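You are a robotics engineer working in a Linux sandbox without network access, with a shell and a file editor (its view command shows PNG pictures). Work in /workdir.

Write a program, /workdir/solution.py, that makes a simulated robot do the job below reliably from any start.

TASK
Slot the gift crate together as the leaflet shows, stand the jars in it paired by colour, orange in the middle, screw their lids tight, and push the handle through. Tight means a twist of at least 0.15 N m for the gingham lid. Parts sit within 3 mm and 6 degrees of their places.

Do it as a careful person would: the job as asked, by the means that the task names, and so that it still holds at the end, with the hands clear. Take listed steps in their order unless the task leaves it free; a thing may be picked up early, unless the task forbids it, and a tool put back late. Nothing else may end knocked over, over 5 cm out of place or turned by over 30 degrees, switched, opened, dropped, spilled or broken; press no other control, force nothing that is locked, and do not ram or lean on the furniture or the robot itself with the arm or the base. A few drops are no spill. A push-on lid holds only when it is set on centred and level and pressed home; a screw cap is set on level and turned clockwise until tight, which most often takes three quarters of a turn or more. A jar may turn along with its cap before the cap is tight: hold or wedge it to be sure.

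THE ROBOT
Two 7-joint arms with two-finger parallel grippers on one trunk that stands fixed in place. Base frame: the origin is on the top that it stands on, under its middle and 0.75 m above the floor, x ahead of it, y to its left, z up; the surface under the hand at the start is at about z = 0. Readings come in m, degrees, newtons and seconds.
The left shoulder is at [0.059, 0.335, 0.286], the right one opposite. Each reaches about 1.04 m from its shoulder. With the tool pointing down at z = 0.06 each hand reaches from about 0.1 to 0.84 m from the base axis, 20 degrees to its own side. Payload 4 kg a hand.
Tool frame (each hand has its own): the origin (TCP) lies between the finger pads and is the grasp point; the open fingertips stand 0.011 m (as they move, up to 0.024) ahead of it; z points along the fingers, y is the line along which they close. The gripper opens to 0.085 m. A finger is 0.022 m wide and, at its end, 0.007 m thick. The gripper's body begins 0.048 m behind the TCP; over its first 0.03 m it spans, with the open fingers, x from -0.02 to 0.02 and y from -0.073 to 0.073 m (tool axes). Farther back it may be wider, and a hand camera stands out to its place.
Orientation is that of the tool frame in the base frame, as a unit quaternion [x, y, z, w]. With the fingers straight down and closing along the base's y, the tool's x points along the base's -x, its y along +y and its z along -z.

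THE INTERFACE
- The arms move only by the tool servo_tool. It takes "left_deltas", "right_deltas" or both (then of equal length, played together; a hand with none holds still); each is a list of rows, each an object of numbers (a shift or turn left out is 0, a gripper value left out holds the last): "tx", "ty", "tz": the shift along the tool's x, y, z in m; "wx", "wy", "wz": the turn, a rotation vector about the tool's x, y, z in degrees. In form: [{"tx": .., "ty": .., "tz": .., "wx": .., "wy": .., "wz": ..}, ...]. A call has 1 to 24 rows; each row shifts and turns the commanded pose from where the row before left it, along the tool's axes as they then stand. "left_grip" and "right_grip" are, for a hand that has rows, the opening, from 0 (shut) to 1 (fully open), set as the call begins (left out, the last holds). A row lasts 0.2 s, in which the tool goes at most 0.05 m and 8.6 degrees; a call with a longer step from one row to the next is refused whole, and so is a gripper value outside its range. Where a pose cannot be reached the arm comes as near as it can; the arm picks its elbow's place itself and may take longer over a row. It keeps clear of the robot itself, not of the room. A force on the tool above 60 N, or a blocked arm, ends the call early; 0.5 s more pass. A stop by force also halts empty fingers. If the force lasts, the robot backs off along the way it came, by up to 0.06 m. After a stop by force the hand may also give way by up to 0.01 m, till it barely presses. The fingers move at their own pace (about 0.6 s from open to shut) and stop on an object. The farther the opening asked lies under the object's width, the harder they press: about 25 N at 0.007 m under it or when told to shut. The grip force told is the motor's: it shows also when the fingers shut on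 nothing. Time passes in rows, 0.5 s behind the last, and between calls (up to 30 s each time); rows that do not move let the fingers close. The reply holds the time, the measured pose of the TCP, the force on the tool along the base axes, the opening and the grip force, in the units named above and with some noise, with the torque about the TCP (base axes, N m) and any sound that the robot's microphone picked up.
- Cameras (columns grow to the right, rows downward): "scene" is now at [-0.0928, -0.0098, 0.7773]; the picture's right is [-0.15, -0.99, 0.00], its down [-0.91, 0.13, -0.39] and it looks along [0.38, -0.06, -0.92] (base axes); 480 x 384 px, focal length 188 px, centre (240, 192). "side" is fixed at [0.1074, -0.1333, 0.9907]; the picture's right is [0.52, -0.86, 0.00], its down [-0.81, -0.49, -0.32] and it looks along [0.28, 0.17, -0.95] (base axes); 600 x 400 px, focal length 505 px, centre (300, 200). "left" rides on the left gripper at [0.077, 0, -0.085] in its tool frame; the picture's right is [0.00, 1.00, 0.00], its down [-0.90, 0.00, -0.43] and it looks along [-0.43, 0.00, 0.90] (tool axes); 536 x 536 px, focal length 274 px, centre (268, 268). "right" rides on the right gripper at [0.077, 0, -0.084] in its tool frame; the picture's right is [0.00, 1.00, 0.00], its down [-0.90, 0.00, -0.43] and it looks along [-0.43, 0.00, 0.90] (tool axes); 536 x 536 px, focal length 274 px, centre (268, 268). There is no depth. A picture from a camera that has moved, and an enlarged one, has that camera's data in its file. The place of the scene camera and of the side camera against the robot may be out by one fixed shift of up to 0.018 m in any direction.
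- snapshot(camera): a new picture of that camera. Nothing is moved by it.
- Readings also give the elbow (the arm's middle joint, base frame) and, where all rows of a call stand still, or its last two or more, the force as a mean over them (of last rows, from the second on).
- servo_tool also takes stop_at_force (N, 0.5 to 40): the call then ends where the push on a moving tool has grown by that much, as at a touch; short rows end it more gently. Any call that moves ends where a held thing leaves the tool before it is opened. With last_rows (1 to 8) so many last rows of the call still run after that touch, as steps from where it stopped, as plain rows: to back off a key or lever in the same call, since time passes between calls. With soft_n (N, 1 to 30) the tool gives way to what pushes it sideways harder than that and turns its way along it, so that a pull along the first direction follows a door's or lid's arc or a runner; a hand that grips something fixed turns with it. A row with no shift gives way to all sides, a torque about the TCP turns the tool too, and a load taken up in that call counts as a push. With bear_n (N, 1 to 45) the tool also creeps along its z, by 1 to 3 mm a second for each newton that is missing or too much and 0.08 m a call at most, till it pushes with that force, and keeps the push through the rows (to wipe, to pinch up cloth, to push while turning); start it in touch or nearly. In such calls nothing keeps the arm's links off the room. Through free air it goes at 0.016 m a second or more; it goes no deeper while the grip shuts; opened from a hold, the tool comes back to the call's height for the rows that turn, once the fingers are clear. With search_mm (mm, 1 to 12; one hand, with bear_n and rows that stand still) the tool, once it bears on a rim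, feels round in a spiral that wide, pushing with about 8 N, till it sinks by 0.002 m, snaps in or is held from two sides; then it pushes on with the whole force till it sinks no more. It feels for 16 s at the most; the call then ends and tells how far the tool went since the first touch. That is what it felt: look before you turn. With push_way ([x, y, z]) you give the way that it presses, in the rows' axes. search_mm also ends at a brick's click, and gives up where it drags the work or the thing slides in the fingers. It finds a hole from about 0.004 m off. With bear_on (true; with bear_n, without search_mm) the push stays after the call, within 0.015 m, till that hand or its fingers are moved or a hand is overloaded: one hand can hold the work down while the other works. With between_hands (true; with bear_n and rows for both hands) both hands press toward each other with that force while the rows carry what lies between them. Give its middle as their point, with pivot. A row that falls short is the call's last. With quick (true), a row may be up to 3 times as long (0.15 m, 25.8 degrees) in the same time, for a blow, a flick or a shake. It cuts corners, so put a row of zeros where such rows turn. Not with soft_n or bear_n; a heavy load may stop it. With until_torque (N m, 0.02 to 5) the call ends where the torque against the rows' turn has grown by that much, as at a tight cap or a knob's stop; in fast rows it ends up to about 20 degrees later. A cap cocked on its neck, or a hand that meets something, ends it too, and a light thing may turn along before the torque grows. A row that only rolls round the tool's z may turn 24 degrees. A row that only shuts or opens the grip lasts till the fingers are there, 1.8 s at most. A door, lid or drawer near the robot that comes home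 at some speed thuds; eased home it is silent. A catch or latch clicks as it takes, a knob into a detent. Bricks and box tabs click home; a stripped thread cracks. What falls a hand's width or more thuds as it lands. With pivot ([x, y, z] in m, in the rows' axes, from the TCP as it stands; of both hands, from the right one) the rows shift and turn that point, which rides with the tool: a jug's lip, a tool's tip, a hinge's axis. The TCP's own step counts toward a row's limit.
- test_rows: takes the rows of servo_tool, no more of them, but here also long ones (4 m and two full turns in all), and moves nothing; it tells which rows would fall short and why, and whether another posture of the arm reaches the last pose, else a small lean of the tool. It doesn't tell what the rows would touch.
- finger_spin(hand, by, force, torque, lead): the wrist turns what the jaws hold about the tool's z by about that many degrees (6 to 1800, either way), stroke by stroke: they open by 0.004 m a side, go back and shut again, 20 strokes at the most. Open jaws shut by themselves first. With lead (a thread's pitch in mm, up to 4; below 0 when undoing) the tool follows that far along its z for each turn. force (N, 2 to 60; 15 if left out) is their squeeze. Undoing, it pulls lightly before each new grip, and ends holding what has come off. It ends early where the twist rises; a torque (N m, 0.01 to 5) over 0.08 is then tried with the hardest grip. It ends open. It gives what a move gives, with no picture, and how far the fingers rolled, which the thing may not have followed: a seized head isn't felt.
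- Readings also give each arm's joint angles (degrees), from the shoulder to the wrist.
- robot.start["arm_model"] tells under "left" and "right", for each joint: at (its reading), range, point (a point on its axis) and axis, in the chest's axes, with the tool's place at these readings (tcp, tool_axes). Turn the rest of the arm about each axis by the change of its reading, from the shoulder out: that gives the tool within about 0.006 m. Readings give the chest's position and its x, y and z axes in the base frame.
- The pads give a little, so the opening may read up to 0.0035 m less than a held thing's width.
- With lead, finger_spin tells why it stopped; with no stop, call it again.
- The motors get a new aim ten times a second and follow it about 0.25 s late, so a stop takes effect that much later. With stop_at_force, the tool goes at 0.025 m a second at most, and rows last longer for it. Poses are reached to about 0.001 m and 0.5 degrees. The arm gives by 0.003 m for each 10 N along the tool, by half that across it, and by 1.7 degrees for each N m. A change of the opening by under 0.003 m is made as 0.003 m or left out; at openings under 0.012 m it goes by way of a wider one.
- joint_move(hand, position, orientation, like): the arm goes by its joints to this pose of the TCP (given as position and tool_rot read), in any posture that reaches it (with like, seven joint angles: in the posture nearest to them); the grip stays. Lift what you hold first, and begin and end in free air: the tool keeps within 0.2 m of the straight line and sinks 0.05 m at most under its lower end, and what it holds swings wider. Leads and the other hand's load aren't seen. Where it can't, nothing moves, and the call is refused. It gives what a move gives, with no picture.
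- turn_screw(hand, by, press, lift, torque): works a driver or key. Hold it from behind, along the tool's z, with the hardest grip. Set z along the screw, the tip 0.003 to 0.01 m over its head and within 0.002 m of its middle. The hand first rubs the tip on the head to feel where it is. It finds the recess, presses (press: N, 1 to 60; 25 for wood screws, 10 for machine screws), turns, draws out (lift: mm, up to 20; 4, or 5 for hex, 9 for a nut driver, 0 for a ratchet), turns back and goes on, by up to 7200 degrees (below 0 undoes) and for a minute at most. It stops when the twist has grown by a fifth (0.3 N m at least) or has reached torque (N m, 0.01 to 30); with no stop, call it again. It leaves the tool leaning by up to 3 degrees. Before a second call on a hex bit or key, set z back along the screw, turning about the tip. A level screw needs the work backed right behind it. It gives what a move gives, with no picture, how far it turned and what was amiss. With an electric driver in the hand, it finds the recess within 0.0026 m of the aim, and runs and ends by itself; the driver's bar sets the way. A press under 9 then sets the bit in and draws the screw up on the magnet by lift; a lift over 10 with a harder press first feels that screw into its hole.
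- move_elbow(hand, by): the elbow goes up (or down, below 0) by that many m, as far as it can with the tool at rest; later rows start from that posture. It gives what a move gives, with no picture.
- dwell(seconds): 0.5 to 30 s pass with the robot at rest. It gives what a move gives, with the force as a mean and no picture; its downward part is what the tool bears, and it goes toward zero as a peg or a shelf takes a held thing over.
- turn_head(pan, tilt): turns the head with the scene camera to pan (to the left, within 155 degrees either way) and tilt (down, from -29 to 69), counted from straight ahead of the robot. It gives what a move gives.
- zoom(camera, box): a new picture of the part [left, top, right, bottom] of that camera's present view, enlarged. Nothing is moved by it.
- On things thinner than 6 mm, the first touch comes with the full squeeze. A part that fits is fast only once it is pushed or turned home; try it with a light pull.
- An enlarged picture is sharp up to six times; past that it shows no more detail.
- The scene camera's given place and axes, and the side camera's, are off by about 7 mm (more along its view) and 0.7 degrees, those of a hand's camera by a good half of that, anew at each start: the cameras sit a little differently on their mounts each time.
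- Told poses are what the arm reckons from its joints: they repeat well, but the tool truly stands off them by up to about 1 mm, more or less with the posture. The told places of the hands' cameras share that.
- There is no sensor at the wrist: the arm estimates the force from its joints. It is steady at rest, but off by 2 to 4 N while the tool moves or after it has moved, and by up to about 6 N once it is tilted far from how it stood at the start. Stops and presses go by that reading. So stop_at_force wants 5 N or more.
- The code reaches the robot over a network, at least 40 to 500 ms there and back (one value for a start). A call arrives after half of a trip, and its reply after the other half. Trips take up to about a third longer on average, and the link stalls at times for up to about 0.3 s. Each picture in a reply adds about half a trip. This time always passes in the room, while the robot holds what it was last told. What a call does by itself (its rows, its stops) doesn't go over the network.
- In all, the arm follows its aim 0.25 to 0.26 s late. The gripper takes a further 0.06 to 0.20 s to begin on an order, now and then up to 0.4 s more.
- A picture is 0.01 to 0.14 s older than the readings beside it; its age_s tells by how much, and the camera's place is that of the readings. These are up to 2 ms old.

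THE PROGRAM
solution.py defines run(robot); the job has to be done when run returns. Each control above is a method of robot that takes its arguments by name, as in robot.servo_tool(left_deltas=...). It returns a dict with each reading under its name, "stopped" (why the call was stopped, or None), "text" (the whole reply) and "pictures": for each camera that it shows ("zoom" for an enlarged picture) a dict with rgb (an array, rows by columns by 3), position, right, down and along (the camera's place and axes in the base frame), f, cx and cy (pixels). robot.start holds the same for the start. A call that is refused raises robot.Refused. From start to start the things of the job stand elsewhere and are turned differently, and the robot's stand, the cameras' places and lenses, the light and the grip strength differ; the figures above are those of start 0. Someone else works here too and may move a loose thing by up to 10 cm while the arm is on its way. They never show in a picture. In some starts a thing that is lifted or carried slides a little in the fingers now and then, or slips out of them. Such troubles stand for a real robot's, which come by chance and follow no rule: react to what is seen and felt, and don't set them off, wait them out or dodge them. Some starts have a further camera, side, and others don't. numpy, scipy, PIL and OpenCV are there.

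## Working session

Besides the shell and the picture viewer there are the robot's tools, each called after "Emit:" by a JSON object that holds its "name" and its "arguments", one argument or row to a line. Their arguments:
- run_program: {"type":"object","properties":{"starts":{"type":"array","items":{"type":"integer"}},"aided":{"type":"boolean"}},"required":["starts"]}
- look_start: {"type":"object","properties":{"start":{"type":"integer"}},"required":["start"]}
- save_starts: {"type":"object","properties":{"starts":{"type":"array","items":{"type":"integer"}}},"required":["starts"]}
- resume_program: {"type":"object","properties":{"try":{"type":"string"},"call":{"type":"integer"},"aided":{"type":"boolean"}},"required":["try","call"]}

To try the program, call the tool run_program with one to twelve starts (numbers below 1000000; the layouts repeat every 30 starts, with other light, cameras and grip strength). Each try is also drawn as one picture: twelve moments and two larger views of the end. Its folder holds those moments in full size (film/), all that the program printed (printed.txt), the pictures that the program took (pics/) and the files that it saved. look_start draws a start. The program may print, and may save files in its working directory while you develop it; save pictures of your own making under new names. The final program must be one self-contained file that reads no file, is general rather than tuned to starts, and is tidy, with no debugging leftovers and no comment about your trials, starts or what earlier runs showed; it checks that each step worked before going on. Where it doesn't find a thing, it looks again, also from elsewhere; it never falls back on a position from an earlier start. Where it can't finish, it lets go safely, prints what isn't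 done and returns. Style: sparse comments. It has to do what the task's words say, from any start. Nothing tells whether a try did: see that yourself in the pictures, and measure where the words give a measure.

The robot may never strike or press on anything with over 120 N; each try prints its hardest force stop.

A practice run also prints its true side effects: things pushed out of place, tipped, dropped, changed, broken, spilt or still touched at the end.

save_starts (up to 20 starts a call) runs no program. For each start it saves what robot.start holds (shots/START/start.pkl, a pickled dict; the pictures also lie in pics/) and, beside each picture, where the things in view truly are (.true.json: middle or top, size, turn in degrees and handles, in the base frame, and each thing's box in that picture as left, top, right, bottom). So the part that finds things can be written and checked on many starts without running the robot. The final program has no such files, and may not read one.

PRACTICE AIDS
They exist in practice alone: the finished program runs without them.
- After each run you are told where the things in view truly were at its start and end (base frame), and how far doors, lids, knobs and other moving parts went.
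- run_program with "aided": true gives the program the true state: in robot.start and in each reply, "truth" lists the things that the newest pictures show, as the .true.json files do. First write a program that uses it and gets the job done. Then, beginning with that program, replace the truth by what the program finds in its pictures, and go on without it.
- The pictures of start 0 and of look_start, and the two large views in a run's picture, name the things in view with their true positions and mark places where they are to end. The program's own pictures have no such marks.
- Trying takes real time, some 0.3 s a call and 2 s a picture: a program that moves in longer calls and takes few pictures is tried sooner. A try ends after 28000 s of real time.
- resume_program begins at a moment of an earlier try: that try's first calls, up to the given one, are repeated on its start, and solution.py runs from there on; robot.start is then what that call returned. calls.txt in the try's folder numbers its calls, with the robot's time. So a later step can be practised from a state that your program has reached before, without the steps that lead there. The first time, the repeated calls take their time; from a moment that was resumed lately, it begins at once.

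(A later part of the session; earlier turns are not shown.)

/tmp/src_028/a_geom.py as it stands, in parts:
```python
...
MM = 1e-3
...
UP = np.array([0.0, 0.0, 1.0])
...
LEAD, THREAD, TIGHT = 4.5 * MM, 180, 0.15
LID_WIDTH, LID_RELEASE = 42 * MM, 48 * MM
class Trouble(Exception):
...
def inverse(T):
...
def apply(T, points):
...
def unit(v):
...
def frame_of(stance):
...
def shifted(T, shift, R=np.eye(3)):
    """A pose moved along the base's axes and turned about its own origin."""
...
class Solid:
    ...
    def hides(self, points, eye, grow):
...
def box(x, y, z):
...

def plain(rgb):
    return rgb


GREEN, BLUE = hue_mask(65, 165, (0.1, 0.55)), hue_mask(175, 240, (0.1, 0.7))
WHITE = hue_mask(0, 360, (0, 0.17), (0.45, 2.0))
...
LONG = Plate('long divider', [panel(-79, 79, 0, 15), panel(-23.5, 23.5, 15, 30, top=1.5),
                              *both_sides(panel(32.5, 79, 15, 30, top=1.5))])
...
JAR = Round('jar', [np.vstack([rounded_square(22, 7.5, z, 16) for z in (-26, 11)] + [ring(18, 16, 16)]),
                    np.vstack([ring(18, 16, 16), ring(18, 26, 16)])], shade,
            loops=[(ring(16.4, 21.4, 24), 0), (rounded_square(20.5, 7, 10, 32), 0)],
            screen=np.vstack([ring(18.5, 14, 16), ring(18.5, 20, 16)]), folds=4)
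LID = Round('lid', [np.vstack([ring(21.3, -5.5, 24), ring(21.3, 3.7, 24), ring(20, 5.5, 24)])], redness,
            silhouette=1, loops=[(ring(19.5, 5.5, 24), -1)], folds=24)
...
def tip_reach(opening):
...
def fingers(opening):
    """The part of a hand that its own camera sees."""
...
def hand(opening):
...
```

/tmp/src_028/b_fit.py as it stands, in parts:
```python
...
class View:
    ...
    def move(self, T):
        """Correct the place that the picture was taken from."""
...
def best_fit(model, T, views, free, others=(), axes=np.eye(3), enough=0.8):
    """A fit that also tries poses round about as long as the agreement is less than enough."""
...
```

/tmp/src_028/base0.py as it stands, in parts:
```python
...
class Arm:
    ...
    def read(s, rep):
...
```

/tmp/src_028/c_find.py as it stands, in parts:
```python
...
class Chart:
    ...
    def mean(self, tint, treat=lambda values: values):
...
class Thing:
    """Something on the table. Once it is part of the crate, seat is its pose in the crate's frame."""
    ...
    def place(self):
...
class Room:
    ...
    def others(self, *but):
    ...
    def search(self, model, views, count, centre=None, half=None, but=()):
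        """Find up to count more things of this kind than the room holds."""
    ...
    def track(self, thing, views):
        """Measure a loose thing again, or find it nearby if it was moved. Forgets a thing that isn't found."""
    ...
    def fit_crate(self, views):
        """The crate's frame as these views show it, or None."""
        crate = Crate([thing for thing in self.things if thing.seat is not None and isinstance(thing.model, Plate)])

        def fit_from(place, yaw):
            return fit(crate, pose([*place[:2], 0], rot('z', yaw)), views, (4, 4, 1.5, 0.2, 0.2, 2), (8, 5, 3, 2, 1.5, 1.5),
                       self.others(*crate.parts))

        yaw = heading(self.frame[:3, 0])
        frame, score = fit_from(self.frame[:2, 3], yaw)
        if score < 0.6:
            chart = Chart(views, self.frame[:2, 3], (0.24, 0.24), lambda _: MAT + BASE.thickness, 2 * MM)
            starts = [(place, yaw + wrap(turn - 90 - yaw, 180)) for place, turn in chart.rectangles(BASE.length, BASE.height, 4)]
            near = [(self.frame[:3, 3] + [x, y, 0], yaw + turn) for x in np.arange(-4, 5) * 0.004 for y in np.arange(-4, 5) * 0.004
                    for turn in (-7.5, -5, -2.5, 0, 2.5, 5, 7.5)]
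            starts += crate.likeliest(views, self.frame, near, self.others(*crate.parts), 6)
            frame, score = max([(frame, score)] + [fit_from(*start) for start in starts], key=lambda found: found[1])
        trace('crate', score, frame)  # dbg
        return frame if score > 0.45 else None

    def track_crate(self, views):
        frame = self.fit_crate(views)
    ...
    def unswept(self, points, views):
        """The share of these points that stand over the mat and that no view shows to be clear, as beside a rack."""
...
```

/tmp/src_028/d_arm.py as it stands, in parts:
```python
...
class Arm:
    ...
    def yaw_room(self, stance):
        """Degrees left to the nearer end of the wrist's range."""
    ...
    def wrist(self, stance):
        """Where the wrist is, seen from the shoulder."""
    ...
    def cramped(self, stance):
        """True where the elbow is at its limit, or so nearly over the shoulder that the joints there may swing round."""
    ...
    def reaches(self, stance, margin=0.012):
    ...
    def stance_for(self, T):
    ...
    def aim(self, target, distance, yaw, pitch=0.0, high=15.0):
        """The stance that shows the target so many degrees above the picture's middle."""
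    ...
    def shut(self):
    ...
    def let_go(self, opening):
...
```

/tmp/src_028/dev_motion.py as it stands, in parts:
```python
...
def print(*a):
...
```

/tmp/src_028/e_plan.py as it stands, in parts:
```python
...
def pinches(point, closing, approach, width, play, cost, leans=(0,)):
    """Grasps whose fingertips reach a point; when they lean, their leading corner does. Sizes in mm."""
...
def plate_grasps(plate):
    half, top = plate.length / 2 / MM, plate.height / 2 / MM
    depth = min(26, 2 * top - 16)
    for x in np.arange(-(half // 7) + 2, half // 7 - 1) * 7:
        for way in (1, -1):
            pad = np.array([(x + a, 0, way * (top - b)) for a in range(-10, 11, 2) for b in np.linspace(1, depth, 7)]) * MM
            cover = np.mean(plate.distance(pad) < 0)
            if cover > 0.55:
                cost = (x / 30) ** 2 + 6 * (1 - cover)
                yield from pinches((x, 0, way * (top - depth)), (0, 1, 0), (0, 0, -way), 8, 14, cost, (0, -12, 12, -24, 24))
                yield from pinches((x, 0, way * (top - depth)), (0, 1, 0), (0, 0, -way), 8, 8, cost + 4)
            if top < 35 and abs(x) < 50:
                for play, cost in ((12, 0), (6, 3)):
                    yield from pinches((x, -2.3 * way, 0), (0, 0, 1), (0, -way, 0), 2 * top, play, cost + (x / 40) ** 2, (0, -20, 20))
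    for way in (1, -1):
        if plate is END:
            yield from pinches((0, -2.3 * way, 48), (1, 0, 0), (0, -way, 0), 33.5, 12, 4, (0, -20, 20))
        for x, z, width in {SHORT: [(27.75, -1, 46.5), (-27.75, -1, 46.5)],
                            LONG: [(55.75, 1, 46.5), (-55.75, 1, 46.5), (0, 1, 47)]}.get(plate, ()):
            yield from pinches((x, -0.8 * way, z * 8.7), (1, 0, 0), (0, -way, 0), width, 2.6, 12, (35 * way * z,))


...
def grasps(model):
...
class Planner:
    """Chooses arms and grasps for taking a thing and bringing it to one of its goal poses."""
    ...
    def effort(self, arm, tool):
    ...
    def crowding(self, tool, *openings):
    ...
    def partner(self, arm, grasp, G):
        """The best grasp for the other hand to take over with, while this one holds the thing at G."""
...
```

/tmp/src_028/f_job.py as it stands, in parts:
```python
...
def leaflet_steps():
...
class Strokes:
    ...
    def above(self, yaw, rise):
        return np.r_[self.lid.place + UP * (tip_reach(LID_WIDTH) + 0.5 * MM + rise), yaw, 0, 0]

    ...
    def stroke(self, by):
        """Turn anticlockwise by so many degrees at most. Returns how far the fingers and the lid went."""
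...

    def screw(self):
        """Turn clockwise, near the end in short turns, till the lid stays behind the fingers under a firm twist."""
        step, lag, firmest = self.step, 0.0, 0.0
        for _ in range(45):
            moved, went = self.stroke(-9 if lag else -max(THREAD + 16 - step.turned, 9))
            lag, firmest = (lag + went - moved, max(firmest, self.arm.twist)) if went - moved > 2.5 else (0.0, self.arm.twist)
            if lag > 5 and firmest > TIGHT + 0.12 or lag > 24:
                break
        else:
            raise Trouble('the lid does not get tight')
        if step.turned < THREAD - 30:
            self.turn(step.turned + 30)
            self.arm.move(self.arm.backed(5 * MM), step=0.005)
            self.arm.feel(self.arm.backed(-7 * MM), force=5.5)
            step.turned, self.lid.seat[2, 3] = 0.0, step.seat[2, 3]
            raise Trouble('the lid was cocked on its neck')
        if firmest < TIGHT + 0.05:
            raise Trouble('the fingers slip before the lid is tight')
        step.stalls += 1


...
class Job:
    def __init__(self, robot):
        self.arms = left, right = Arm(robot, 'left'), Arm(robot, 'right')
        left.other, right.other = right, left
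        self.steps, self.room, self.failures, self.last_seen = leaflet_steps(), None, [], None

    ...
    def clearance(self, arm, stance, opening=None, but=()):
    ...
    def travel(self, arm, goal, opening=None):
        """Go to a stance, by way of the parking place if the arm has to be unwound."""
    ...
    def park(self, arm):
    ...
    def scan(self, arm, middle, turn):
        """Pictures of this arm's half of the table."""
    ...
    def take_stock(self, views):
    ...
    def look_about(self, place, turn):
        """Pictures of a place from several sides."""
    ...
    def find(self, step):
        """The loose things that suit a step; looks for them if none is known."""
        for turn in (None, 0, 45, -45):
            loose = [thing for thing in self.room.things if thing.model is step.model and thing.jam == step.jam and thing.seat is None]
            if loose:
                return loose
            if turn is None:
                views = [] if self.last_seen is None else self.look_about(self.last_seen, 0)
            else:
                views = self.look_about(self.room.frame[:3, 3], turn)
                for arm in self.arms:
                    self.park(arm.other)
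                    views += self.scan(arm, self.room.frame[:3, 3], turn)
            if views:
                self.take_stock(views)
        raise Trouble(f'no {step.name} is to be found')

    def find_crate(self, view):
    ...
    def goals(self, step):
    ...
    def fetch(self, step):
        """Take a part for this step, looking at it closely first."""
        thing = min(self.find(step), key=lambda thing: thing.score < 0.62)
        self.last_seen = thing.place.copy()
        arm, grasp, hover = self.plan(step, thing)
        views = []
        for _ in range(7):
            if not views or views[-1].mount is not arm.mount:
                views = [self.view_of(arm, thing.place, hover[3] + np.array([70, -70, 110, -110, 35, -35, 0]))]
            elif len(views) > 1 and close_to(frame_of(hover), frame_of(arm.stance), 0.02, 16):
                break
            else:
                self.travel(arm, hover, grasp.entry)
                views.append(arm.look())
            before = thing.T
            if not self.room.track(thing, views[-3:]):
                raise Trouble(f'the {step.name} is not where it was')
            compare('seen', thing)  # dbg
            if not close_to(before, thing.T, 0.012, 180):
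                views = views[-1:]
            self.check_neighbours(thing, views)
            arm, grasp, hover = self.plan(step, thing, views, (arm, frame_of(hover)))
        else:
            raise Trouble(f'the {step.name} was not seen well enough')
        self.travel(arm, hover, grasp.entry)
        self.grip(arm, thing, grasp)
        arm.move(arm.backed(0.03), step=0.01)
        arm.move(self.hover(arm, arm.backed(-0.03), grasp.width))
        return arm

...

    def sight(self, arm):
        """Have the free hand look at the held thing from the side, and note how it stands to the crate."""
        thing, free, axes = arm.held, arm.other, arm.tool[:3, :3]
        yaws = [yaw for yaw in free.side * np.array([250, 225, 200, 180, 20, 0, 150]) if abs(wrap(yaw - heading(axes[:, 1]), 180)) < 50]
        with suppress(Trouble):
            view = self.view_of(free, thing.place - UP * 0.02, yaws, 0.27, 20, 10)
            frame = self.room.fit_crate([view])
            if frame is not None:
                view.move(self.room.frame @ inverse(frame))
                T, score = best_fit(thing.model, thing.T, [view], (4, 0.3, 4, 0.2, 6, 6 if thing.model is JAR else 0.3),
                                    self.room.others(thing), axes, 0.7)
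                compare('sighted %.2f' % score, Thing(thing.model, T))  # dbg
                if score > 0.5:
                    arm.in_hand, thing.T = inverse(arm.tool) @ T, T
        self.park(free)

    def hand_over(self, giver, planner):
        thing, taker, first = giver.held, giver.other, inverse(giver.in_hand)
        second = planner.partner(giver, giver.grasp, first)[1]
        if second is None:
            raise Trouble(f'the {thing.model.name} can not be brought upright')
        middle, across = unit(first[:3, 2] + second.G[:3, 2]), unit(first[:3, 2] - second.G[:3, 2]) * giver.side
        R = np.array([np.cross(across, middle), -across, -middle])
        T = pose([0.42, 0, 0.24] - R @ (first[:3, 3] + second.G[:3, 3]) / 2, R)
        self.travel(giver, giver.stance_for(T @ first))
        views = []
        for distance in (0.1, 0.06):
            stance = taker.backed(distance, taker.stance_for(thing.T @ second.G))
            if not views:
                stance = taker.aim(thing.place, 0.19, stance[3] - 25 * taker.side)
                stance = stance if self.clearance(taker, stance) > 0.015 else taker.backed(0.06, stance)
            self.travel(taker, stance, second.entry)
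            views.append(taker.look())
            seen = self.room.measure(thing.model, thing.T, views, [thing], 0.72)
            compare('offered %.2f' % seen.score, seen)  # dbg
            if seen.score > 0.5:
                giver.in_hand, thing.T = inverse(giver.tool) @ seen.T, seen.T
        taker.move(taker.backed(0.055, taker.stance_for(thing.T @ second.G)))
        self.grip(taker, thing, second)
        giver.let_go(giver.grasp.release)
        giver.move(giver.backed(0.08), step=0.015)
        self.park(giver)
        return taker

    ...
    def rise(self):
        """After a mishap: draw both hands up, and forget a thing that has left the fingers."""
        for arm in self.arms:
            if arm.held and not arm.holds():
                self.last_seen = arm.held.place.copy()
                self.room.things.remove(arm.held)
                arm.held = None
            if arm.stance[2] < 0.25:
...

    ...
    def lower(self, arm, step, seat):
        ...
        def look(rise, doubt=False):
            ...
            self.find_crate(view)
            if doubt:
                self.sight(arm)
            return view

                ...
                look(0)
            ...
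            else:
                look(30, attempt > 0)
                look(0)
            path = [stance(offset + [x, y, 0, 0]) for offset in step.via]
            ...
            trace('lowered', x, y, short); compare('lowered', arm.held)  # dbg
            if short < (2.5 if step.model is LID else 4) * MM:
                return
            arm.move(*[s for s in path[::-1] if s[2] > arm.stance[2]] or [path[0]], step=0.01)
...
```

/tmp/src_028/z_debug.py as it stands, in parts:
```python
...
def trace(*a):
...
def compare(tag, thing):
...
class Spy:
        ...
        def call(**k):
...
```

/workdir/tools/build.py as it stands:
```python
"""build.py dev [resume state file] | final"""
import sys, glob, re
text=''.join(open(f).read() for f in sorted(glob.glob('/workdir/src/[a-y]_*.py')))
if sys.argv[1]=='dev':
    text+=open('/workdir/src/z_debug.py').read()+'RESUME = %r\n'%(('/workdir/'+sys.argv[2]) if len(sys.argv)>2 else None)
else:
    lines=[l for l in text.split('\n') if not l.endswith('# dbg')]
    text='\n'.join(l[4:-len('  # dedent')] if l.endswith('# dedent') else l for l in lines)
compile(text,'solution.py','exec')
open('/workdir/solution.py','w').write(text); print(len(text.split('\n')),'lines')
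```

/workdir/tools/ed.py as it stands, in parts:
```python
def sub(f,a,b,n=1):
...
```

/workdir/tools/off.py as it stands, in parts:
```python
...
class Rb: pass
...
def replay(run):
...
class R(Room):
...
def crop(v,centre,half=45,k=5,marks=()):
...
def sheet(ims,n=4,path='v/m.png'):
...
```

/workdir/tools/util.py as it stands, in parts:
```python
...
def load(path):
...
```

```bash
cd /workdir; cat > tools/slides.py <<'E'
import sys,re,glob,numpy as np
for run in sys.argv[1:]:
    last=None; n=0
    for l in open(run+'/log.txt'):
        if ' grip ' in l: last=l.split()[0]; n+=1; shown=False
        m=re.search(r'held before (.*?) err \[(.*?)\].*tilt (\S+)/(\S+)',l)
        if m and last and not shown:
            e=np.array(m.group(2).split(),float)
            if np.abs(e).max()>2.5 or abs(float(m.group(3))-float(m.group(4)))>3: print(run[5:],last,l.strip()[:130]); shown=True
        if 'TROUBLE' in l and ('left the tool' in l or 'slipped' in l) and last and int(l.split()[0])-int(last)<25: print(run[5:],last,l.strip()[:100])
    print(run[5:],n,'grips')
E
python3 tools/slides.py runs/027_* runs/028_*; for s in 0 1 7 14; do echo $s; grep " crate 0\|lowered [-0-9]\|=== step" runs/028_start$s/log.txt | awk '/=== step/{n=$6 $7} / crate /{z=$0; sub(/\].*/,"",z); k=split(z,a," "); z=a[k]} /lowered/{printf "%s z%s s%.1f | ", substr(n,1,4), z, $6*1000}'; echo; done
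```

```text
027_start0 1 grips
027_start1 167 171 322 held before short divider err [1.5 0.9 3.8] true [ 0.338 -0.029  0.122] yaw 178.8/-1.0 tilt 0.2/1
027_start1 233 237 437 held before short divider err [ 3.6 -0.4  0.3] true [0.333 0.02  0.126] yaw 1.1/-179.0 tilt 0.1/11
027_start1 233 246 452 TROUBLE the short divider slipped out
027_start1 8 grips
027_start13 56 60 135 held before end err [1.3 0.4 3.2] true [ 0.338 -0.085  0.138] yaw 179.4/-1.0 tilt 0.3/1
027_start13 78 82 162 held before end err [ 0.8 -0.4  3.2] true [0.342 0.084 0.138] yaw -1.0/179.0 tilt 0.2/1
027_start13 100 104 193 held before side err [ 0.4  0.  10.5] true [0.284 0.    0.12 ] yaw 89.1/-91.0 tilt 0.3/0
027_start13 137 141 254 held before side err [-0.2 -0.1 -3.1] true [0.285 0.001 0.134] yaw 89.2/-91.0 tilt 0.3/0
027_start13 161 165 293 held before side err [0.4 0.3 3.2] true [ 0.395 -0.002  0.127] yaw 89.4/-91.0 tilt 0.1/0
027_start13 249 254 444 held before short divider err [ 1.4 -1.  -2.6] true [ 0.397 -0.008  0.217] yaw -165.1/14.0 tilt 69.7/52
027_start13 407 413 700 held before jar err [ 0.2 -0.   4.2] true [ 0.369 -0.046  0.108] yaw 178.4/-4.0 tilt 0.2/0
027_start13 18 grips
027_start14 102 106 212 held before side err [-0.1  0.7  4.5] true [0.185 0.    0.125] yaw 89.9/-90.0 tilt 0.3/1
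027_start14 128 132 255 held before side err [-0.2  1.5  3.7] true [ 0.295 -0.001  0.126] yaw 89.8/-90.0 tilt 0.2/0
027_start14 216 221 417 held before short divider err [-2.6  0.5  2.6] true [ 0.244 -0.026  0.125] yaw 179.6/0.0 tilt 0.3/4
027_start14 7 grips
027_start7 102 106 192 held before side err [ 0.3 -0.3  3.1] true [0.282 0.001 0.126] yaw 89.4/-91.0 tilt 0.1/0
027_start7 209 269 452 held before short divider err [  2.4  -1.1 -23.9] true [ 0.35 -0.03  0.15] yaw 2.9/-177.0 tilt 0.5/48
027_start7 7 grips
028_start0 4 grips
028_start1 85 86 179 TROUBLE the left arm was stopped: stopped in row 3 (left hand): the held thing left the tool;
028_start1 298 302 537 held before jar err [1.9 1.1 4.1] true [0.368 0.    0.138] yaw -90.1/176.0 tilt 0.3/0
028_start1 348 352 619 held before jar err [0.8 2.8 2. ] true [ 0.368 -0.047  0.14 ] yaw 89.7/-90.0 tilt 0.3/2
028_start1 392 395 691 TROUBLE the right arm was stopped: stopped in row 4 (right hand): the held thing left the to
028_start1 18 grips
028_start13 86 90 175 held before end err [-0.5 -1.7 13.6] true [0.342 0.085 0.119] yaw -0.2/180.0 tilt 0.1/1
028_start13 2 grips
028_start14 382 393 721 held before lid err [ 1.2  0.2 -0.5] true [0.268 0.047 0.164] yaw 60.5/-29.0 tilt 0.3/6
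028_start14 20 grips
028_start7 331 332 522 TROUBLE the right arm was stopped: stopped in row 3 (right hand): the held thing left the to
028_start7 22 grips
0
endr z-0.6 s0.9 | endr z-0.1 s0.3 | side z-0.1 s0.1 | side z-0.6 s0.8 | 
1
endr z0.4 s-0.2 | endr z0.2 s0.0 | side z0.7 s-0.5 | side z0.2 s0.4 | long z0.1 s-0.1 | shor z0.8 s-0.6 | shor z1. s-1.2 | cher z1.6 s-1.1 | cher z1.4 s-1.3 | apri z1. s2.5 | apri z0.8 s-0.7 | grap z1.3 s1.9 | grap z1.2 s-1.1 | cher z1.4 s-1.5 | cher z1. s-1.1 | apri z1.4 s-0.9 | 
7
endr z-0.5 s0.6 | endr z-0.1 s-0.0 | side z-0. s-0.1 | side z-0.6 s0.4 | long z-0.6 s0.8 | shor z-0.4 s0.7 | shor z0.7 s12.5 | shor z0.6 s-0.5 | cher z1.1 s0.9 | cher z0.8 s-0.4 | apri z0.8 s-0.6 | apri z0.7 s-0.3 | grap z0.7 s-0.4 | grap z0.8 s-0.6 | cher z1.2 s-1.6 | cher z1.2 s-1.2 | apri z0.8 s-1.0 | apri z0.7 s-0.8 | grap z0.8 s-0.8 | grap z0.9 s-1.8 | 
14
endr z-0.3 s0.5 | endr z0.8 s-0.4 | side z0.3 s-0.3 | side z-0. s0.3 | long z-0.1 s-0.8 | shor z-0. s0.8 | shor z0.5 s-0.2 | cher z0.5 s0.1 | cher z0.2 s1.1 | apri z0.3 s-0.0 | apri z0.5 s-0.6 | grap z1.4 s0.4 | grap z0.4 s-0.6 | cher z0.1 s3.3 | cher z0.3 s-1.9 | cher z0.5 s-1.3 | apri z0.2 s-0.5 | apri z0.3 s3.7 | apri z0.3 s-1.3 | grap z-0.3 s-0.7 | grap z0. s-1.0 | 
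```

```bash
cd /workdir; cat > solution.py <<'E'
import numpy as np
def run(robot):
    def say(tag, r): print(tag, 'tz %.2f' % r['right_torque'][2], 'grip %.1f' % r['right_gripper_force'], 'open %.4f' % r['right_opening'], r['right_force'], r['stopped'] or '', [l for l in r['text'].split('\n') if 'sound' in l or 'heard' in l])
    def go(tag, rows, **k):
        r = robot.servo_tool(right_deltas=rows, **k); say(tag, r); return r
    Z = {'tx': 0.0}
    say('start', robot.start)
    for k in range(3): say('dwell', robot.dwell(seconds=0.5))
    go('open', [Z] * 2, right_grip=0.048 / 0.085)
    for k in range(2): say('dwell', robot.dwell(seconds=0.5))
    go('down', [{'tz': 0.0015}, Z])
    for ask in (0, 0.03, 0.015, 0):
        go('back', [{'wz': -6}] * 3 + [{'wz': 3}, Z])
        go('shut %.3f' % ask, [Z] * 2, right_grip=ask / 0.085)
        for k in range(2):
            go('turn', [{'wz': 4}] * 2 + [Z] * 2)
        for k in range(2): say('dwell', robot.dwell(seconds=1))
        go('open', [Z] * 2, right_grip=0.048 / 0.085)
        for k in range(2): say('dwell', robot.dwell(seconds=1))
    print(robot.dwell(seconds=1)['text'])
E
```

```text
(no output)
```

Emit:
{"name": "resume_program", "arguments": {
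  "try": "runs/028_start1",
  "call": 594
}}

```text
start 1: the program ran to its end; ended at 1113 s after 44 calls; force stops 0; side effects: none; picture: runs/029_start1/film.png
truly, at the start (base frame, m): crate end middle [0.348, 0.22, 0.072], turned -90.0 degrees; crate side middle [0.515, 0.27, 0.028], turned -90.0 degrees; short divider middle [0.455, 0.07, 0.024], turned -90.0 degrees; crate end middle [0.292, 0.22, 0.072], turned -90.0 degrees; crate side middle [0.463, 0.27, 0.028], turned -90.0 degrees; short divider middle [0.455, -0.07, 0.024], turned -90.0 degrees; long divider middle [0.408, 0.27, 0.024], turned -90.0 degrees; little cherry jam jar middle [0.513, -0.17, 0.035], turned -90.0 degrees; little cherry jam jar middle [0.437, -0.25, 0.035], turned -90.0 degrees; little apricot jam jar middle [0.513, -0.25, 0.035], turned -90.0 degrees; little apricot jam jar middle [0.437, -0.33, 0.035], turned -90.0 degrees; little grape jam jar middle [0.57, -0.338, 0.031], turned -118.0 degrees; little grape jam jar middle [0.437, -0.17, 0.035], turned -90.0 degrees; crate handle middle [0.515, 0.0, 0.023], turned 0.0 degrees; gingham lid middle [0.361, -0.17, 0.015], turned -90.0 degrees; gingham lid middle [0.185, -0.085, 0.006], turned -119.0 degrees
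truly, at the end (base frame, m): crate end middle [0.339, -0.084, 0.073], turned 0.0 degrees; crate side middle [0.284, 0.0, 0.041], turned -91.0 degrees; short divider middle [0.339, -0.028, 0.038], turned 178.0 degrees; crate end middle [0.342, 0.084, 0.074], turned -180.0 degrees; crate side middle [0.397, 0.0, 0.04], turned -91.0 degrees; short divider middle [0.339, 0.029, 0.037], turned 3.0 degrees; long divider middle [0.338, 0.001, 0.036], turned -91.0 degrees; little cherry jam jar middle [0.311, 0.056, 0.047], turned -2.0 degrees; little cherry jam jar middle [0.37, 0.057, 0.047], turned -88.0 degrees; little apricot jam jar middle [0.367, 0.001, 0.047], turned 154.0 degrees; little apricot jam jar middle [0.312, 0.001, 0.047], turned -1.0 degrees; little grape jam jar middle [0.369, -0.057, 0.047], turned -90.0 degrees; little grape jam jar middle [0.311, -0.056, 0.047], turned -91.0 degrees; crate handle middle [0.515, 0.0, 0.023], turned 0.0 degrees; gingham lid middle [0.361, -0.17, 0.015], turned -90.0 degrees; gingham lid middle [0.218, -0.075, 0.006], turned 108.0 degrees
.1, -0.4, -0.1]  []
dwell tz -0.16 grip 0.0 open 0.0483 [1.0, -0.3, -0.2]  []
dwell tz -0.15 grip 0.0 open 0.0483 [0.9, -0.3, 0.0]  []
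back tz -0.07 grip 0.1 open 0.0483 [1.8, -0.3, -0.4]  []
shut 0.030 tz -0.01 grip 22.6 open 0.0413 [1.3, -0.4, 0.1]  []
turn tz 0.32 grip 23.0 open 0.0416 [1.8, -1.1, -0.1]  []
turn tz 0.29 grip 23.0 open 0.0424 [1.0, -0.3, -0.7]  []
dwell tz 0.28 grip 22.8 open 0.0424 [1.2, -0.2, -0.4]  []
dwell tz 0.27 grip 22.4 open 0.0424 [1.1, -0.2, -0.3]  []
open tz -0.01 grip 0.1 open 0.0483 [1.0, -0.1, -0.7]  []
dwell tz -0.01 grip 0.0 open 0.0483 [0.8, -0.1, -0.8]  []
dwell tz -0.01 grip 0.1 open 0.0483 [0.9, -0.3, -0.6]  []
back tz -0.21 grip 0.1 open 0.0483 [1.3, -0.9, -0.1]  []
shut 0.015 tz -0.15 grip 22.3 open 0.0413 [0.8, -0.5, 0.5]  []
turn tz 0.21 grip 23.2 open 0.0416 [1.4, -1.2, -0.2]  []
turn tz 0.07 grip 23.2 open 0.0424 [0.5, 0.2, -0.2]  []
dwell tz 0.07 grip 22.8 open 0.0424 [0.7, 0.4, 0.0]  []
dwell tz 0.07 grip 22.5 open 0.0424 [0.5, 0.5, 0.0]  []
open tz -0.19 grip 0.2 open 0.0483 [0.4, 0.0, -0.4]  []
dwell tz -0.19 grip 0.0 open 0.0483 [0.4, -0.1, -0.3]  []
dwell tz -0.19 grip 0.0 open 0.0483 [0.4, -0.1, -0.3]  []
back tz -0.13 grip 0.0 open 0.0483 [0.5, -0.7, -0.1]  []
shut 0.000 tz -0.06 grip 22.4 open 0.0413 [0.5, -0.7, 0.1]  []
turn tz 0.18 grip 22.8 open 0.0419 [0.3, -0.4, 0.3]  []
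turn tz -0.01 grip 23.3 open 0.0424 [1.5, 0.0, 0.7]  []
dwell tz -0.02 grip 22.8 open 0.0424 [1.5, 0.1, 1.0]  []
dwell tz -0.02 grip 23.2 open 0.0424 [1.5, 0.1, 0.9]  []
open tz -0.28 grip 0.1 open 0.0483 [1.6, 0.0, 0.1]  []
dwell tz -0.28 grip 0.0 open 0.0483 [1.5, 0.0, 0.2]  []
dwell tz -0.28 grip 0.1 open 0.0483 [1.5, 0.1, 0.2]  []
time_s: 1113.1
left_position: [0.4707, 0.4291, 0.3291]
left_tool_rot: [0.82, -0.573, 0.002, 0.0]
left_force: [0.5, -2.6, 0.5]
left_mean force: [0.48, -2.64, 0.39]
left_torque: [0.37, 0.08, 0.09]
left_opening: 0.048
left_gripper_force: 0.1
left_joint angles: [-18.7, 15.7, -6.5, 84.0, 1.6, 80.3, 82.0]
left_elbow: [0.1649, 0.3709, 0.6909]
right_position: [0.3677, 0.0005, 0.0927]
right_tool_rot: [0.908, 0.419, 0.001, 0.001]
right_force: [1.4, 0.1, 0.2]
right_mean force: [1.52, -0.04, 0.21]
right_torque: [-0.03, 0.2, -0.28]
right_opening: 0.0483
right_gripper_force: 0.0
right_joint angles: [38.2, 35.3, -13.0, 102.5, 11.1, 43.3, -7.5]
right_elbow: [0.2538, -0.1849, 0.6301]
chest position: [-0.0001, -0.0001, 0.2858]
chest axes: [[1.0, 0.0, 0.0], [0.0, 1.0, 0.0], [0.0, 0.0, 1.0]]
head pan, tilt: [-5.6, 67.5]
```

```bash
cd /workdir; python3 tools/build.py dev >/dev/null; for s in 7 14; do grep "jar skew" runs/028_start$s/log.txt | awk '{printf "%s/%s ", $5, $7}'; echo; done
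cat >> tools/off.py <<'E'
def job_at(run, call, state=None):
    """A job with the room as it was at the last look up to this call."""
    import glob
    vs=replay(run); v=[v for v in vs if v.call<=call][-1]
    rb=Rb(); rb.start=pickle.load(open('shots/0/start.pkl','rb'))
    job=Job(rb); job.room=R(v.info['things'], state or run+'/state0.pkl')
    for a in job.arms:
        a.stance=a.park; a.tool=frame_of(a.park); a.mount=next(w.mount for w in vs if w.info['arm']==a.name)
        if a.name==v.info['arm']:
            a.tool=v.tool; a.opening=v.opening; a.stance=a.stance_for(v.tool)
            if v.info['held']:
                a.in_hand=v.info['held'][1]; a.held=min(job.room.things,key=lambda t:np.linalg.norm(t.place-(v.tool@a.in_hand)[:3,3]))
        else: a.opening,a.tool=v.info['other']; a.stance=a.stance_for(a.tool)
    return job,[w for w in vs if w.call<=call]
E
cat > tools/t2.py <<'E'
from off import *
job,vs=job_at('runs/028_start13',97)
arm=job.arms[0]; free=arm.other; thing=arm.held
print(arm.stance, thing.place)
for yaw in (-250,-225,-270,-290,-90,-60):
  for pitch in (20,40,55):
    for d in (0.27,0.33):
        s=free.aim(thing.place-UP*0.02,d,yaw,pitch,10)
        print(yaw,pitch,d,s.round(3),free.reaches(s),free.cramped(s),round(free.yaw_room(s)),'%.3f'%job.clearance(free,s))
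E
python3 tools/t2.py
```

```text
-1.1/2.4 1.8/181.5 0.8/1.8 3.3/182.2 -1.7/-1.9 -0.5/178.8 -1.8/-0.8 -0.8/179.4 -0.6/-0.8 0.9/179.5 -0.6/0.1 3.8/183.3 
-1.2/0.1 0.3/179.2 -1.4/-1.5 1.5/180.5 0.6/0.7 0.1/179.3 0.2/-1.8 -2.0/177.1 1.3/0.3 1.6/180.8 -0.4/-0.4 -0.7/178.3 
[ 0.3418  0.0835  0.1931 -0.1324  0.0589 -0.0393] [0.3412 0.0835 0.1314]
-250 20 0.27 [   0.32     0.144    0.275 -250.     -18.794   -6.84 ] True False 4 -0.043
-250 20 0.33 [   0.318    0.149    0.335 -250.     -18.794   -6.84 ] False False 3 -0.044
-250 40 0.27 [   0.302    0.193    0.243 -250.     -37.588  -13.681] False False 0 0.020
-250 40 0.33 [   0.293    0.217    0.297 -250.     -37.588  -13.681] False False -2 0.020
-250 55 0.27 [   0.292    0.221    0.208 -250.     -51.683  -18.811] False False -2 0.020
-250 55 0.33 [   0.279    0.257    0.255 -250.     -51.683  -18.811] False False -5 0.020
-225 20 0.27 [   0.296    0.129    0.275 -225.     -14.142  -14.142] True False 27 -0.043
-225 20 0.33 [   0.293    0.133    0.335 -225.     -14.142  -14.142] True False 27 -0.044
-225 40 0.27 [   0.259    0.166    0.243 -225.     -28.284  -28.284] True False 22 0.006
-225 40 0.33 [   0.242    0.184    0.297 -225.     -28.284  -28.284] False False 19 0.020
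-225 55 0.27 [   0.238    0.187    0.208 -225.     -38.891  -38.891] False False 19 0.020
-225 55 0.33 [   0.211    0.215    0.255 -225.     -38.891  -38.891] False False 15 0.020
-270 20 0.27 [   0.342    0.148    0.275 -270.     -20.      -0.   ] False False -15 -0.043
-270 20 0.33 [   0.342    0.153    0.335 -270.     -20.      -0.   ] False False -15 -0.044
-270 40 0.27 [   0.342    0.2      0.243 -270.     -40.      -0.   ] False False -17 0.020
-270 40 0.33 [   0.342    0.225    0.297 -270.     -40.      -0.   ] False False -18 0.020
-270 55 0.27 [   0.342    0.23     0.208 -270.     -55.      -0.   ] False False -18 0.020
-270 55 0.33 [   0.342    0.268    0.255 -270.     -55.      -0.   ] False False -20 0.020
-290 20 0.27 [  0.364   0.144   0.275  70.    -18.794   6.84 ] False False -17 -0.043
-290 20 0.33 [  0.365   0.148   0.335  70.    -18.794   6.84 ] False False -17 -0.044
-290 40 0.27 [  0.382   0.193   0.243  70.    -37.588  13.681] False False -16 0.020
-290 40 0.33 [  0.39    0.216   0.297  70.    -37.588  13.681] False False -16 0.020
-290 55 0.27 [  0.392   0.221   0.208  70.    -51.683  18.811] False False -16 0.020
-290 55 0.33 [  0.405   0.257   0.255  70.    -51.683  18.811] False False -15 0.020
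-90 20 0.27 [  0.341   0.019   0.275 -90.     20.      0.   ] True False 137 -0.043
-90 20 0.33 [  0.341   0.014   0.335 -90.     20.      0.   ] True False 136 -0.044
-90 40 0.27 [  0.341  -0.033   0.243 -90.     40.      0.   ] True False 132 0.020
-90 40 0.33 [  0.341  -0.058   0.297 -90.     40.      0.   ] True True 130 0.020
-90 55 0.27 [  0.341  -0.063   0.208 -90.     55.      0.   ] True False 129 0.020
-90 55 0.33 [  0.341  -0.101   0.255 -90.     55.      0.   ] True False 125 0.020
-60 20 0.27 [  0.373   0.027   0.275 -60.     17.321  10.   ] True False 104 -0.043
-60 20 0.33 [  0.375   0.023   0.335 -60.     17.321  10.   ] True False 104 -0.045
-60 40 0.27 [  0.399  -0.018   0.243 -60.     34.641  20.   ] True False 98 0.020
-60 40 0.33 [  0.411  -0.039   0.297 -60.     34.641  20.   ] True False 95 0.020
-60 55 0.27 [  0.414  -0.044   0.208 -60.     47.631  27.5  ] True False 94 0.020
-60 55 0.33 [  0.433  -0.077   0.255 -60.     47.631  27.5  ] True False 90 0.020
```

```bash
cd /workdir; cat > tools/t2.py <<'E'
from off import *
job,vs=job_at('runs/028_start0',153)
room=job.room; thing=next(t for t in room.things if t.model is LONG)
room.track(thing,vs[-2:]); print(thing.T.round(3))
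step=job.steps[4]; P=Planner(room,thing,job.goals(step),vs[-2:])
arm=job.arms[0]
rows=[]
for g in grasps(LONG):
    tool=thing.T@g.G
    if tool[2,2]>-0.5: continue
    s=arm.stance_for(tool); w=arm.wrist(s)
    tips = box((-0.012, 0, 0.012), np.outer((-1, 1), g.entry / 2 + np.array([0, 0.004, 0.009])).ravel(), [tip_reach(g.width) - 0.003])
    e=P.effort(arm,tool)
    if e<np.inf: rows.append((g.cost+e,(g.G[:3,3]*1000).round(),g.width,g.entry,s.round(2),P.crowding(tool,g.entry,g.width),room.unswept(apply(tool,tips),vs[-2:]),P.partner(arm,g,g.G)[0]))
print(len(rows))
for r in sorted(rows,key=lambda r:r[0])[:40]: print(*map(S.fmt,r))
sheet([crop(v,thing.place,130,2) for v in vs[-2:]],2)
E
python3 tools/t2.py
```

```text
[[ 0.239 -0.162 -0.957  0.224]
 [-0.971 -0.007 -0.241  0.283]
 [ 0.033  0.987 -0.159  0.009]
 [ 0.     0.     0.     1.   ]]
0
```

View /workdir/v/m.png

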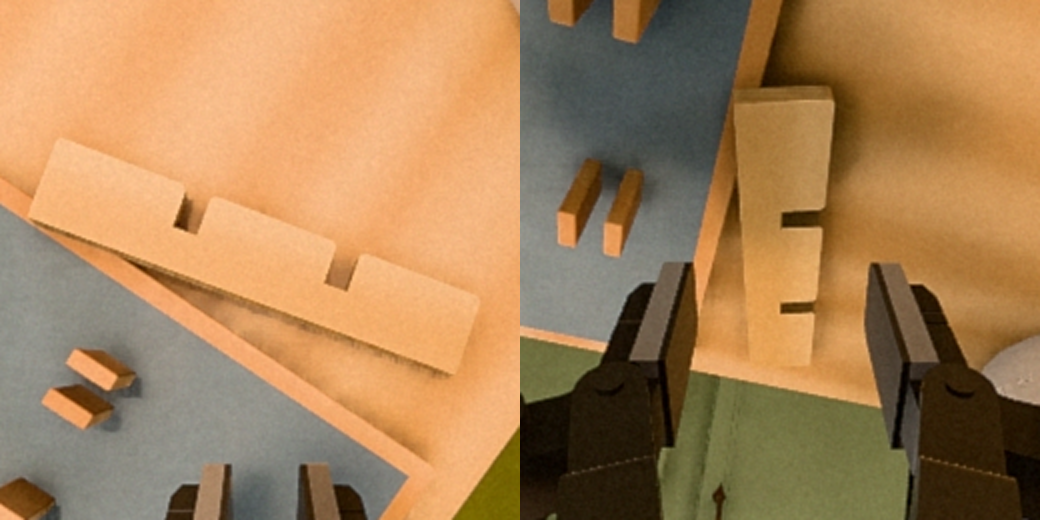

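```bash
cd /workdir; cat > tools/e1.py <<'E'
from ed import sub
# frame on the table
sub('c_find.py', """        trace('crate', score, frame)  # dbg
        return frame if score > 0.45 else None
""", """        trace('crate', score, frame)  # dbg
        sight = frame[:3, 3] + UP * 0.04 - np.mean([view.eye for view in views], axis=0)
        return shifted(frame, -sight * frame[2, 3] / sight[2]) if score > 0.45 else None
""")
# grasps
sub('e_plan.py', "2 * top, play, cost + (x / 40) ** 2, (0, -20, 20))", "2 * top, play, cost + (x / 40) ** 2, (0, -20, 20, -35, 35))")
sub('e_plan.py', """            yield from pinches((0, -2.3 * way, 48), (1, 0, 0), (0, -way, 0), 33.5, 12, 4, (0, -20, 20))
""", """            yield from pinches((0, -2.3 * way, -63.5), (1, 0, 0), (0, -way, 0), 40, 12, 4, (0,))
            for x in (-65, 65):
                yield from pinches((x, -2.3 * way, -33), (0, 0, 1), (0, -way, 0), 38, 10, 2, (0, 20 * way * np.sign(x)))
""")
# twist
sub('f_job.py', "tip_reach(LID_WIDTH) + 0.5 * MM + rise)", "tip_reach(LID_WIDTH) + rise)")
sub('f_job.py', """    def screw(self):
        \"\"\"Turn clockwise, near the end in short turns, till the lid stays behind the fingers under a firm twist.\"\"\"
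        step, lag, firmest = self.step, 0.0, 0.0
        for _ in range(45):
            moved, went = self.stroke(-9 if lag else -max(THREAD + 16 - step.turned, 9))
            lag, firmest = (lag + went - moved, max(firmest, self.arm.twist)) if went - moved > 2.5 else (0.0, self.arm.twist)
            if lag > 5 and firmest > TIGHT + 0.12 or lag > 24:
                break
""", """    def twist(self):
        \"\"\"The twist on the lid, measured as what the reading loses when the fingers open.\"\"\"
        holding = self.arm.twist
        self.arm.let_go(LID_RELEASE)
        twist = holding - self.arm.twist
        trace('twist', twist)  # dbg
        self.arm.shut()
        return twist

    def screw(self):
        \"\"\"Turn clockwise, near the end in short turns, till the lid stays behind the fingers under a firm twist.\"\"\"
        step, lag, firmest = self.step, 0.0, 0.0
        for _ in range(45):
            moved, went = self.stroke(-9 if lag else -max(THREAD + 16 - step.turned, 9))
            lag = lag + went - moved if went - moved > 2.5 else 0.0
            firmest = max(firmest, self.twist()) if lag > 5 else 0.0
            if firmest > TIGHT + 0.06 or lag > 30:
                break
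""")
sub('f_job.py', "        if firmest < TIGHT + 0.05:\n", "        if firmest < TIGHT + 0.02:\n")
# sight
s=open('src/f_job.py').read()
a=s.index("    def sight(self, arm):"); b=s.index("    def hand_over(self")
sub('f_job.py', s[a:b], '''    def side_vantage(self, arm):
        """The free stance from which the other hand sees most of the held thing's face, or None."""
        thing, free = arm.held, arm.other
        points, around = apply(thing.T, thing.model.corners), self.room.others(thing) + [(hand(arm.opening), arm.tool)]

        def merit(stance):
            eye = apply(frame_of(stance), free.camera[:3, 3])
            hidden = np.any([model.hides(apply(inverse(T), points), apply(inverse(T), eye), 0) for model, T in around], axis=0)
            return (1 - hidden.mean()) * abs(unit(eye - thing.place) @ arm.tool[:3, 1]) * min(free.yaw_room(stance) / 20, 1)

        stances = [free.aim(thing.place - UP * 0.015, distance, yaw, pitch, 14)
                   for yaw in range(0, 360, 15) for distance, pitch in ((0.24, -12), (0.29, -12), (0.29, -25))]
        stances = [stance for stance in stances if free.reaches(stance) and not free.cramped(stance)
                   and free.side * (stance[1] - thing.place[1]) > 0.04]
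        return next((stance for stance in sorted(stances, key=merit, reverse=True) if self.clearance(free, stance) > 0.019), None)

    def sight(self, arm, own):
        """Have the free hand look at the held thing from the side, and note how it has slid in the fingers."""
        thing, free, stance = arm.held, arm.other, self.side_vantage(arm)
        trace('side vantage', stance)  # dbg
        if stance is None:
            return
        with suppress(Trouble):
            self.travel(free, stance)
            view = free.look()
            frame = self.room.fit_crate([view])
            if frame is not None:
                view.move(self.room.frame @ inverse(frame))
            play = (4, 0.7, 4, 0.6, 5, 6 if thing.model is JAR else 0.6)
            T, score = max((best_fit(thing.model, shifted(thing.T, -UP * slid * MM), [own, view], play, self.room.others(thing),
                                     arm.tool[:3, :3], 0.6) for slid in (0, 6, 12, 18)), key=lambda found: found[1])
            compare('sighted %.2f' % score, Thing(thing.model, T))  # dbg
            if score > 0.5:
                arm.in_hand, thing.T = inverse(own.tool) @ T, T
        self.park(free)

''')
sub('f_job.py', """            if doubt:
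                self.sight(arm)
""", """            if doubt:
                self.sight(arm, view)
""")
sub('f_job.py', "                look(30, attempt > 0)\n", "                look(30, attempt > 0 or step.model is not JAR)\n")
sub('f_job.py', "            if short < (2.5 if step.model is LID else 4) * MM:\n", "            if short < {LID: 2.5, JAR: 9}.get(step.model, 4) * MM:\n")
# look for a lost thing at once
sub('f_job.py', """        for turn in (None, 0, 45, -45):
            loose = [thing for thing in self.room.things if thing.model is step.model and thing.jam == step.jam and thing.seat is None]
            if loose:
                return loose
            if turn is None:
                views = [] if self.last_seen is None else self.look_about(self.last_seen, 0)
            else:
                views = self.look_about(self.room.frame[:3, 3], turn)
                for arm in self.arms:
                    self.park(arm.other)
                    views += self.scan(arm, self.room.frame[:3, 3], turn)
            if views:
                self.take_stock(views)
        raise Trouble(f'no {step.name} is to be found')
""", """        if self.lost is not None:
            place, self.lost = self.lost, None
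            self.take_stock(self.look_about(place, 0))
        for turn in (0, 45, -45, None):
            loose = [thing for thing in self.room.things if thing.model is step.model and thing.jam == step.jam and thing.seat is None]
            if loose:
                return loose
            if turn is None:
                raise Trouble(f'no {step.name} is to be found')
            views = self.look_about(self.room.frame[:3, 3], turn)
            for arm in self.arms:
                self.park(arm.other)
                views += self.scan(arm, self.room.frame[:3, 3], turn)
            self.take_stock(views)
""")
sub('f_job.py', "self.failures, self.last_seen = leaflet_steps(), None, [], None", "self.failures, self.lost = leaflet_steps(), None, [], None")
sub('f_job.py', "        self.last_seen = thing.place.copy()\n", "")
sub('f_job.py', """            if not self.room.track(thing, views[-3:]):
                raise""", """            if not self.room.track(thing, views[-3:]):
                self.lost = thing.place
                raise""")
sub('f_job.py', "                self.last_seen = arm.held.place.copy()\n", "                self.lost = arm.held.place\n")
sub('a_geom.py', '''def plain(rgb):
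    return rgb


''', '')
E
cd tools && python3 - <<'E'
import os; os.chdir('/workdir'); import sys; sys.path.insert(0,'tools'); exec(open('tools/e1.py').read())
E
cd /workdir; grep -n "plain" tools/det.py tools/dev.py | head -3; python3 tools/build.py dev; cat > tools/t2.py <<'E'
from off import *
for run,calls in (('runs/028_start13',(97,)),('runs/028_start7',None),('runs/028_start14',None)):
    vs=replay(run); last=None
    for c in calls or [v.call for v in vs if v.info['held'] and v.info['held'][0] not in ('lid','handle')][::2][:10]:
        job,_=job_at(run,c); arm=next(a for a in job.arms if a.held); t=time.time()
        s=job.side_vantage(arm)
        eye=apply(frame_of(s),arm.other.camera[:3,3]) if s is not None else None
        print(run,c,arm.name,arm.held.model.name,arm.held.place.round(3),s.round(2) if s is not None else None, s is not None and '%.2f'%abs(unit(eye-arm.held.place)@arm.tool[:3,1]),'%.1fs'%(time.time()-t))
E
python3 tools/t2.py
```

```text
tools/det.py:27:    ch=Chart(views,room.centre,room.half,lambda p:room.floor(p)+0.008); im=np.clip(ch.mean(plain),0,255).astype(np.uint8).copy()
2195 lines
runs/028_start13 97 left end [0.341 0.084 0.131] None False 0.1s
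runs/028_start7 64 left end [ 0.339 -0.085  0.131] None False 0.0s
runs/028_start7 89 left end [0.34  0.083 0.132] None False 0.0s
runs/028_start7 113 left side [0.283 0.001 0.121] None False 0.0s
runs/028_start7 137 left side [ 0.395 -0.001  0.12 ] None False 0.0s
runs/028_start7 162 left long divider [ 0.341 -0.     0.118] None False 0.0s
runs/028_start7 187 left short divider [ 0.339 -0.029  0.116] [   0.37   -0.09    0.29 -240.     21.65   12.5 ] 0.54 0.0s
runs/028_start7 212 right short divider [0.339 0.027 0.117] None False 0.1s
runs/028_start7 219 right short divider [0.34  0.028 0.116] None False 0.0s
runs/028_start7 247 right jar [0.367 0.044 0.143] None False 0.1s
runs/028_start7 269 right jar [0.312 0.044 0.142] None False 0.0s
runs/028_start14 64 left end [ 0.24  -0.083  0.131] None False 0.0s
runs/028_start14 88 left end [0.241 0.085 0.131] None False 0.0s
runs/028_start14 113 left side [0.183 0.001 0.119] None False 0.0s
runs/028_start14 137 left side [0.297 0.    0.121] None False 0.0s
runs/028_start14 163 left long divider [0.241 0.    0.118] None False 0.0s
runs/028_start14 189 right short divider [ 0.24  -0.028  0.117] None False 0.0s
runs/028_start14 214 left short divider [0.241 0.029 0.117] None False 0.0s
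runs/028_start14 239 right jar [0.268 0.045 0.141] None False 0.0s
runs/028_start14 261 right jar [0.213 0.046 0.141] None False 0.0s
runs/028_start14 287 right jar [0.269 0.002 0.141] None False 0.1s
```

```bash
cd /workdir; sed -i 's/ch.mean(plain)/ch.mean(lambda rgb: rgb)/' tools/det.py; cat > tools/t3.py <<'E'
from off import *
for run,c in (('runs/028_start13',97),('runs/028_start7',113),('runs/028_start14',64),('runs/028_start7',212)):
    job,_=job_at(run,c); arm=next(a for a in job.arms if a.held); free=arm.other; thing=arm.held
    print(run,c,arm.stance.round(2))
    for d,pitch,high in ((0.29,-12,14),(0.29,-25,14),(0.27,-35,10),(0.27,-45,5),(0.22,-45,5),(0.3,-25,25)):
        out=[]
        for yaw in range(0,360,15):
            s=free.aim(thing.place-UP*0.015,d,yaw,pitch,high)
            if free.side*(s[1]-thing.place[1])>0.04:
                out.append('%d:%s'%(yaw,'R' if not free.reaches(s) else 'C' if free.cramped(s) else '%.0f'%(1000*job.clearance(free,s))))
        print(d,pitch,high,' '.join(out))
E
python3 tools/t3.py
```

```text
runs/028_start13 97 [ 0.34  0.08  0.19 -0.13  0.06 -0.04]
0.29 -12 14 
0.29 -25 14 45:C 60:R 75:R 90:R 105:-1 120:-3 135:-1
0.27 -35 10 30:C 45:C 60:R 75:R 90:R 105:18 120:17 135:20 150:20
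0.27 -45 5 30:20 45:R 60:R 75:R 90:R 105:20 120:20 135:20 150:20
0.22 -45 5 30:17 45:R 60:R 75:R 90:R 105:20 120:20 135:20 150:20
0.3 -25 25 
runs/028_start7 113 [ 0.28  0.    0.14 89.81 -0.08  0.01]
0.29 -12 14 
0.29 -25 14 45:C 60:R 75:R 90:R 105:C 120:-5 135:-5
0.27 -35 10 30:C 45:R 60:R 75:R 90:R 105:2 120:-4 135:9 150:17
0.27 -45 5 30:R 45:R 60:R 75:R 90:20 105:20 120:20 135:20 150:20
0.22 -45 5 30:R 45:R 60:R 75:R 90:R 105:7 120:7 135:13 150:18
0.3 -25 25 
runs/028_start14 64 [  0.24  -0.08   0.19 179.91  -0.3    0.09]
0.29 -12 14 
0.29 -25 14 45:R 60:R 75:R 90:R 105:C 120:C 135:C
0.27 -35 10 30:R 45:R 60:R 75:R 90:R 105:C 120:18 135:8 150:3
0.27 -45 5 30:R 45:R 60:R 75:R 90:R 105:20 120:20 135:20 150:20
0.22 -45 5 30:R 45:R 60:R 75:R 90:R 105:20 120:20 135:20 150:16
0.3 -25 25 
runs/028_start7 212 [ 0.37  0.03  0.14 -0.06 -0.16 12.33]
0.29 -12 14 
0.29 -25 14 225:-31 240:-14 255:3 270:C 285:R 300:R 315:R
0.27 -35 10 210:-10 225:0 240:10 255:17 270:C 285:R 300:R 315:R 330:R
0.27 -45 5 210:20 225:18 240:20 255:20 270:20 285:R 300:R 315:R 330:R
0.22 -45 5 210:-3 225:-2 240:1 255:9 270:14 285:R 300:R 315:R 330:R
0.3 -25 25 
```

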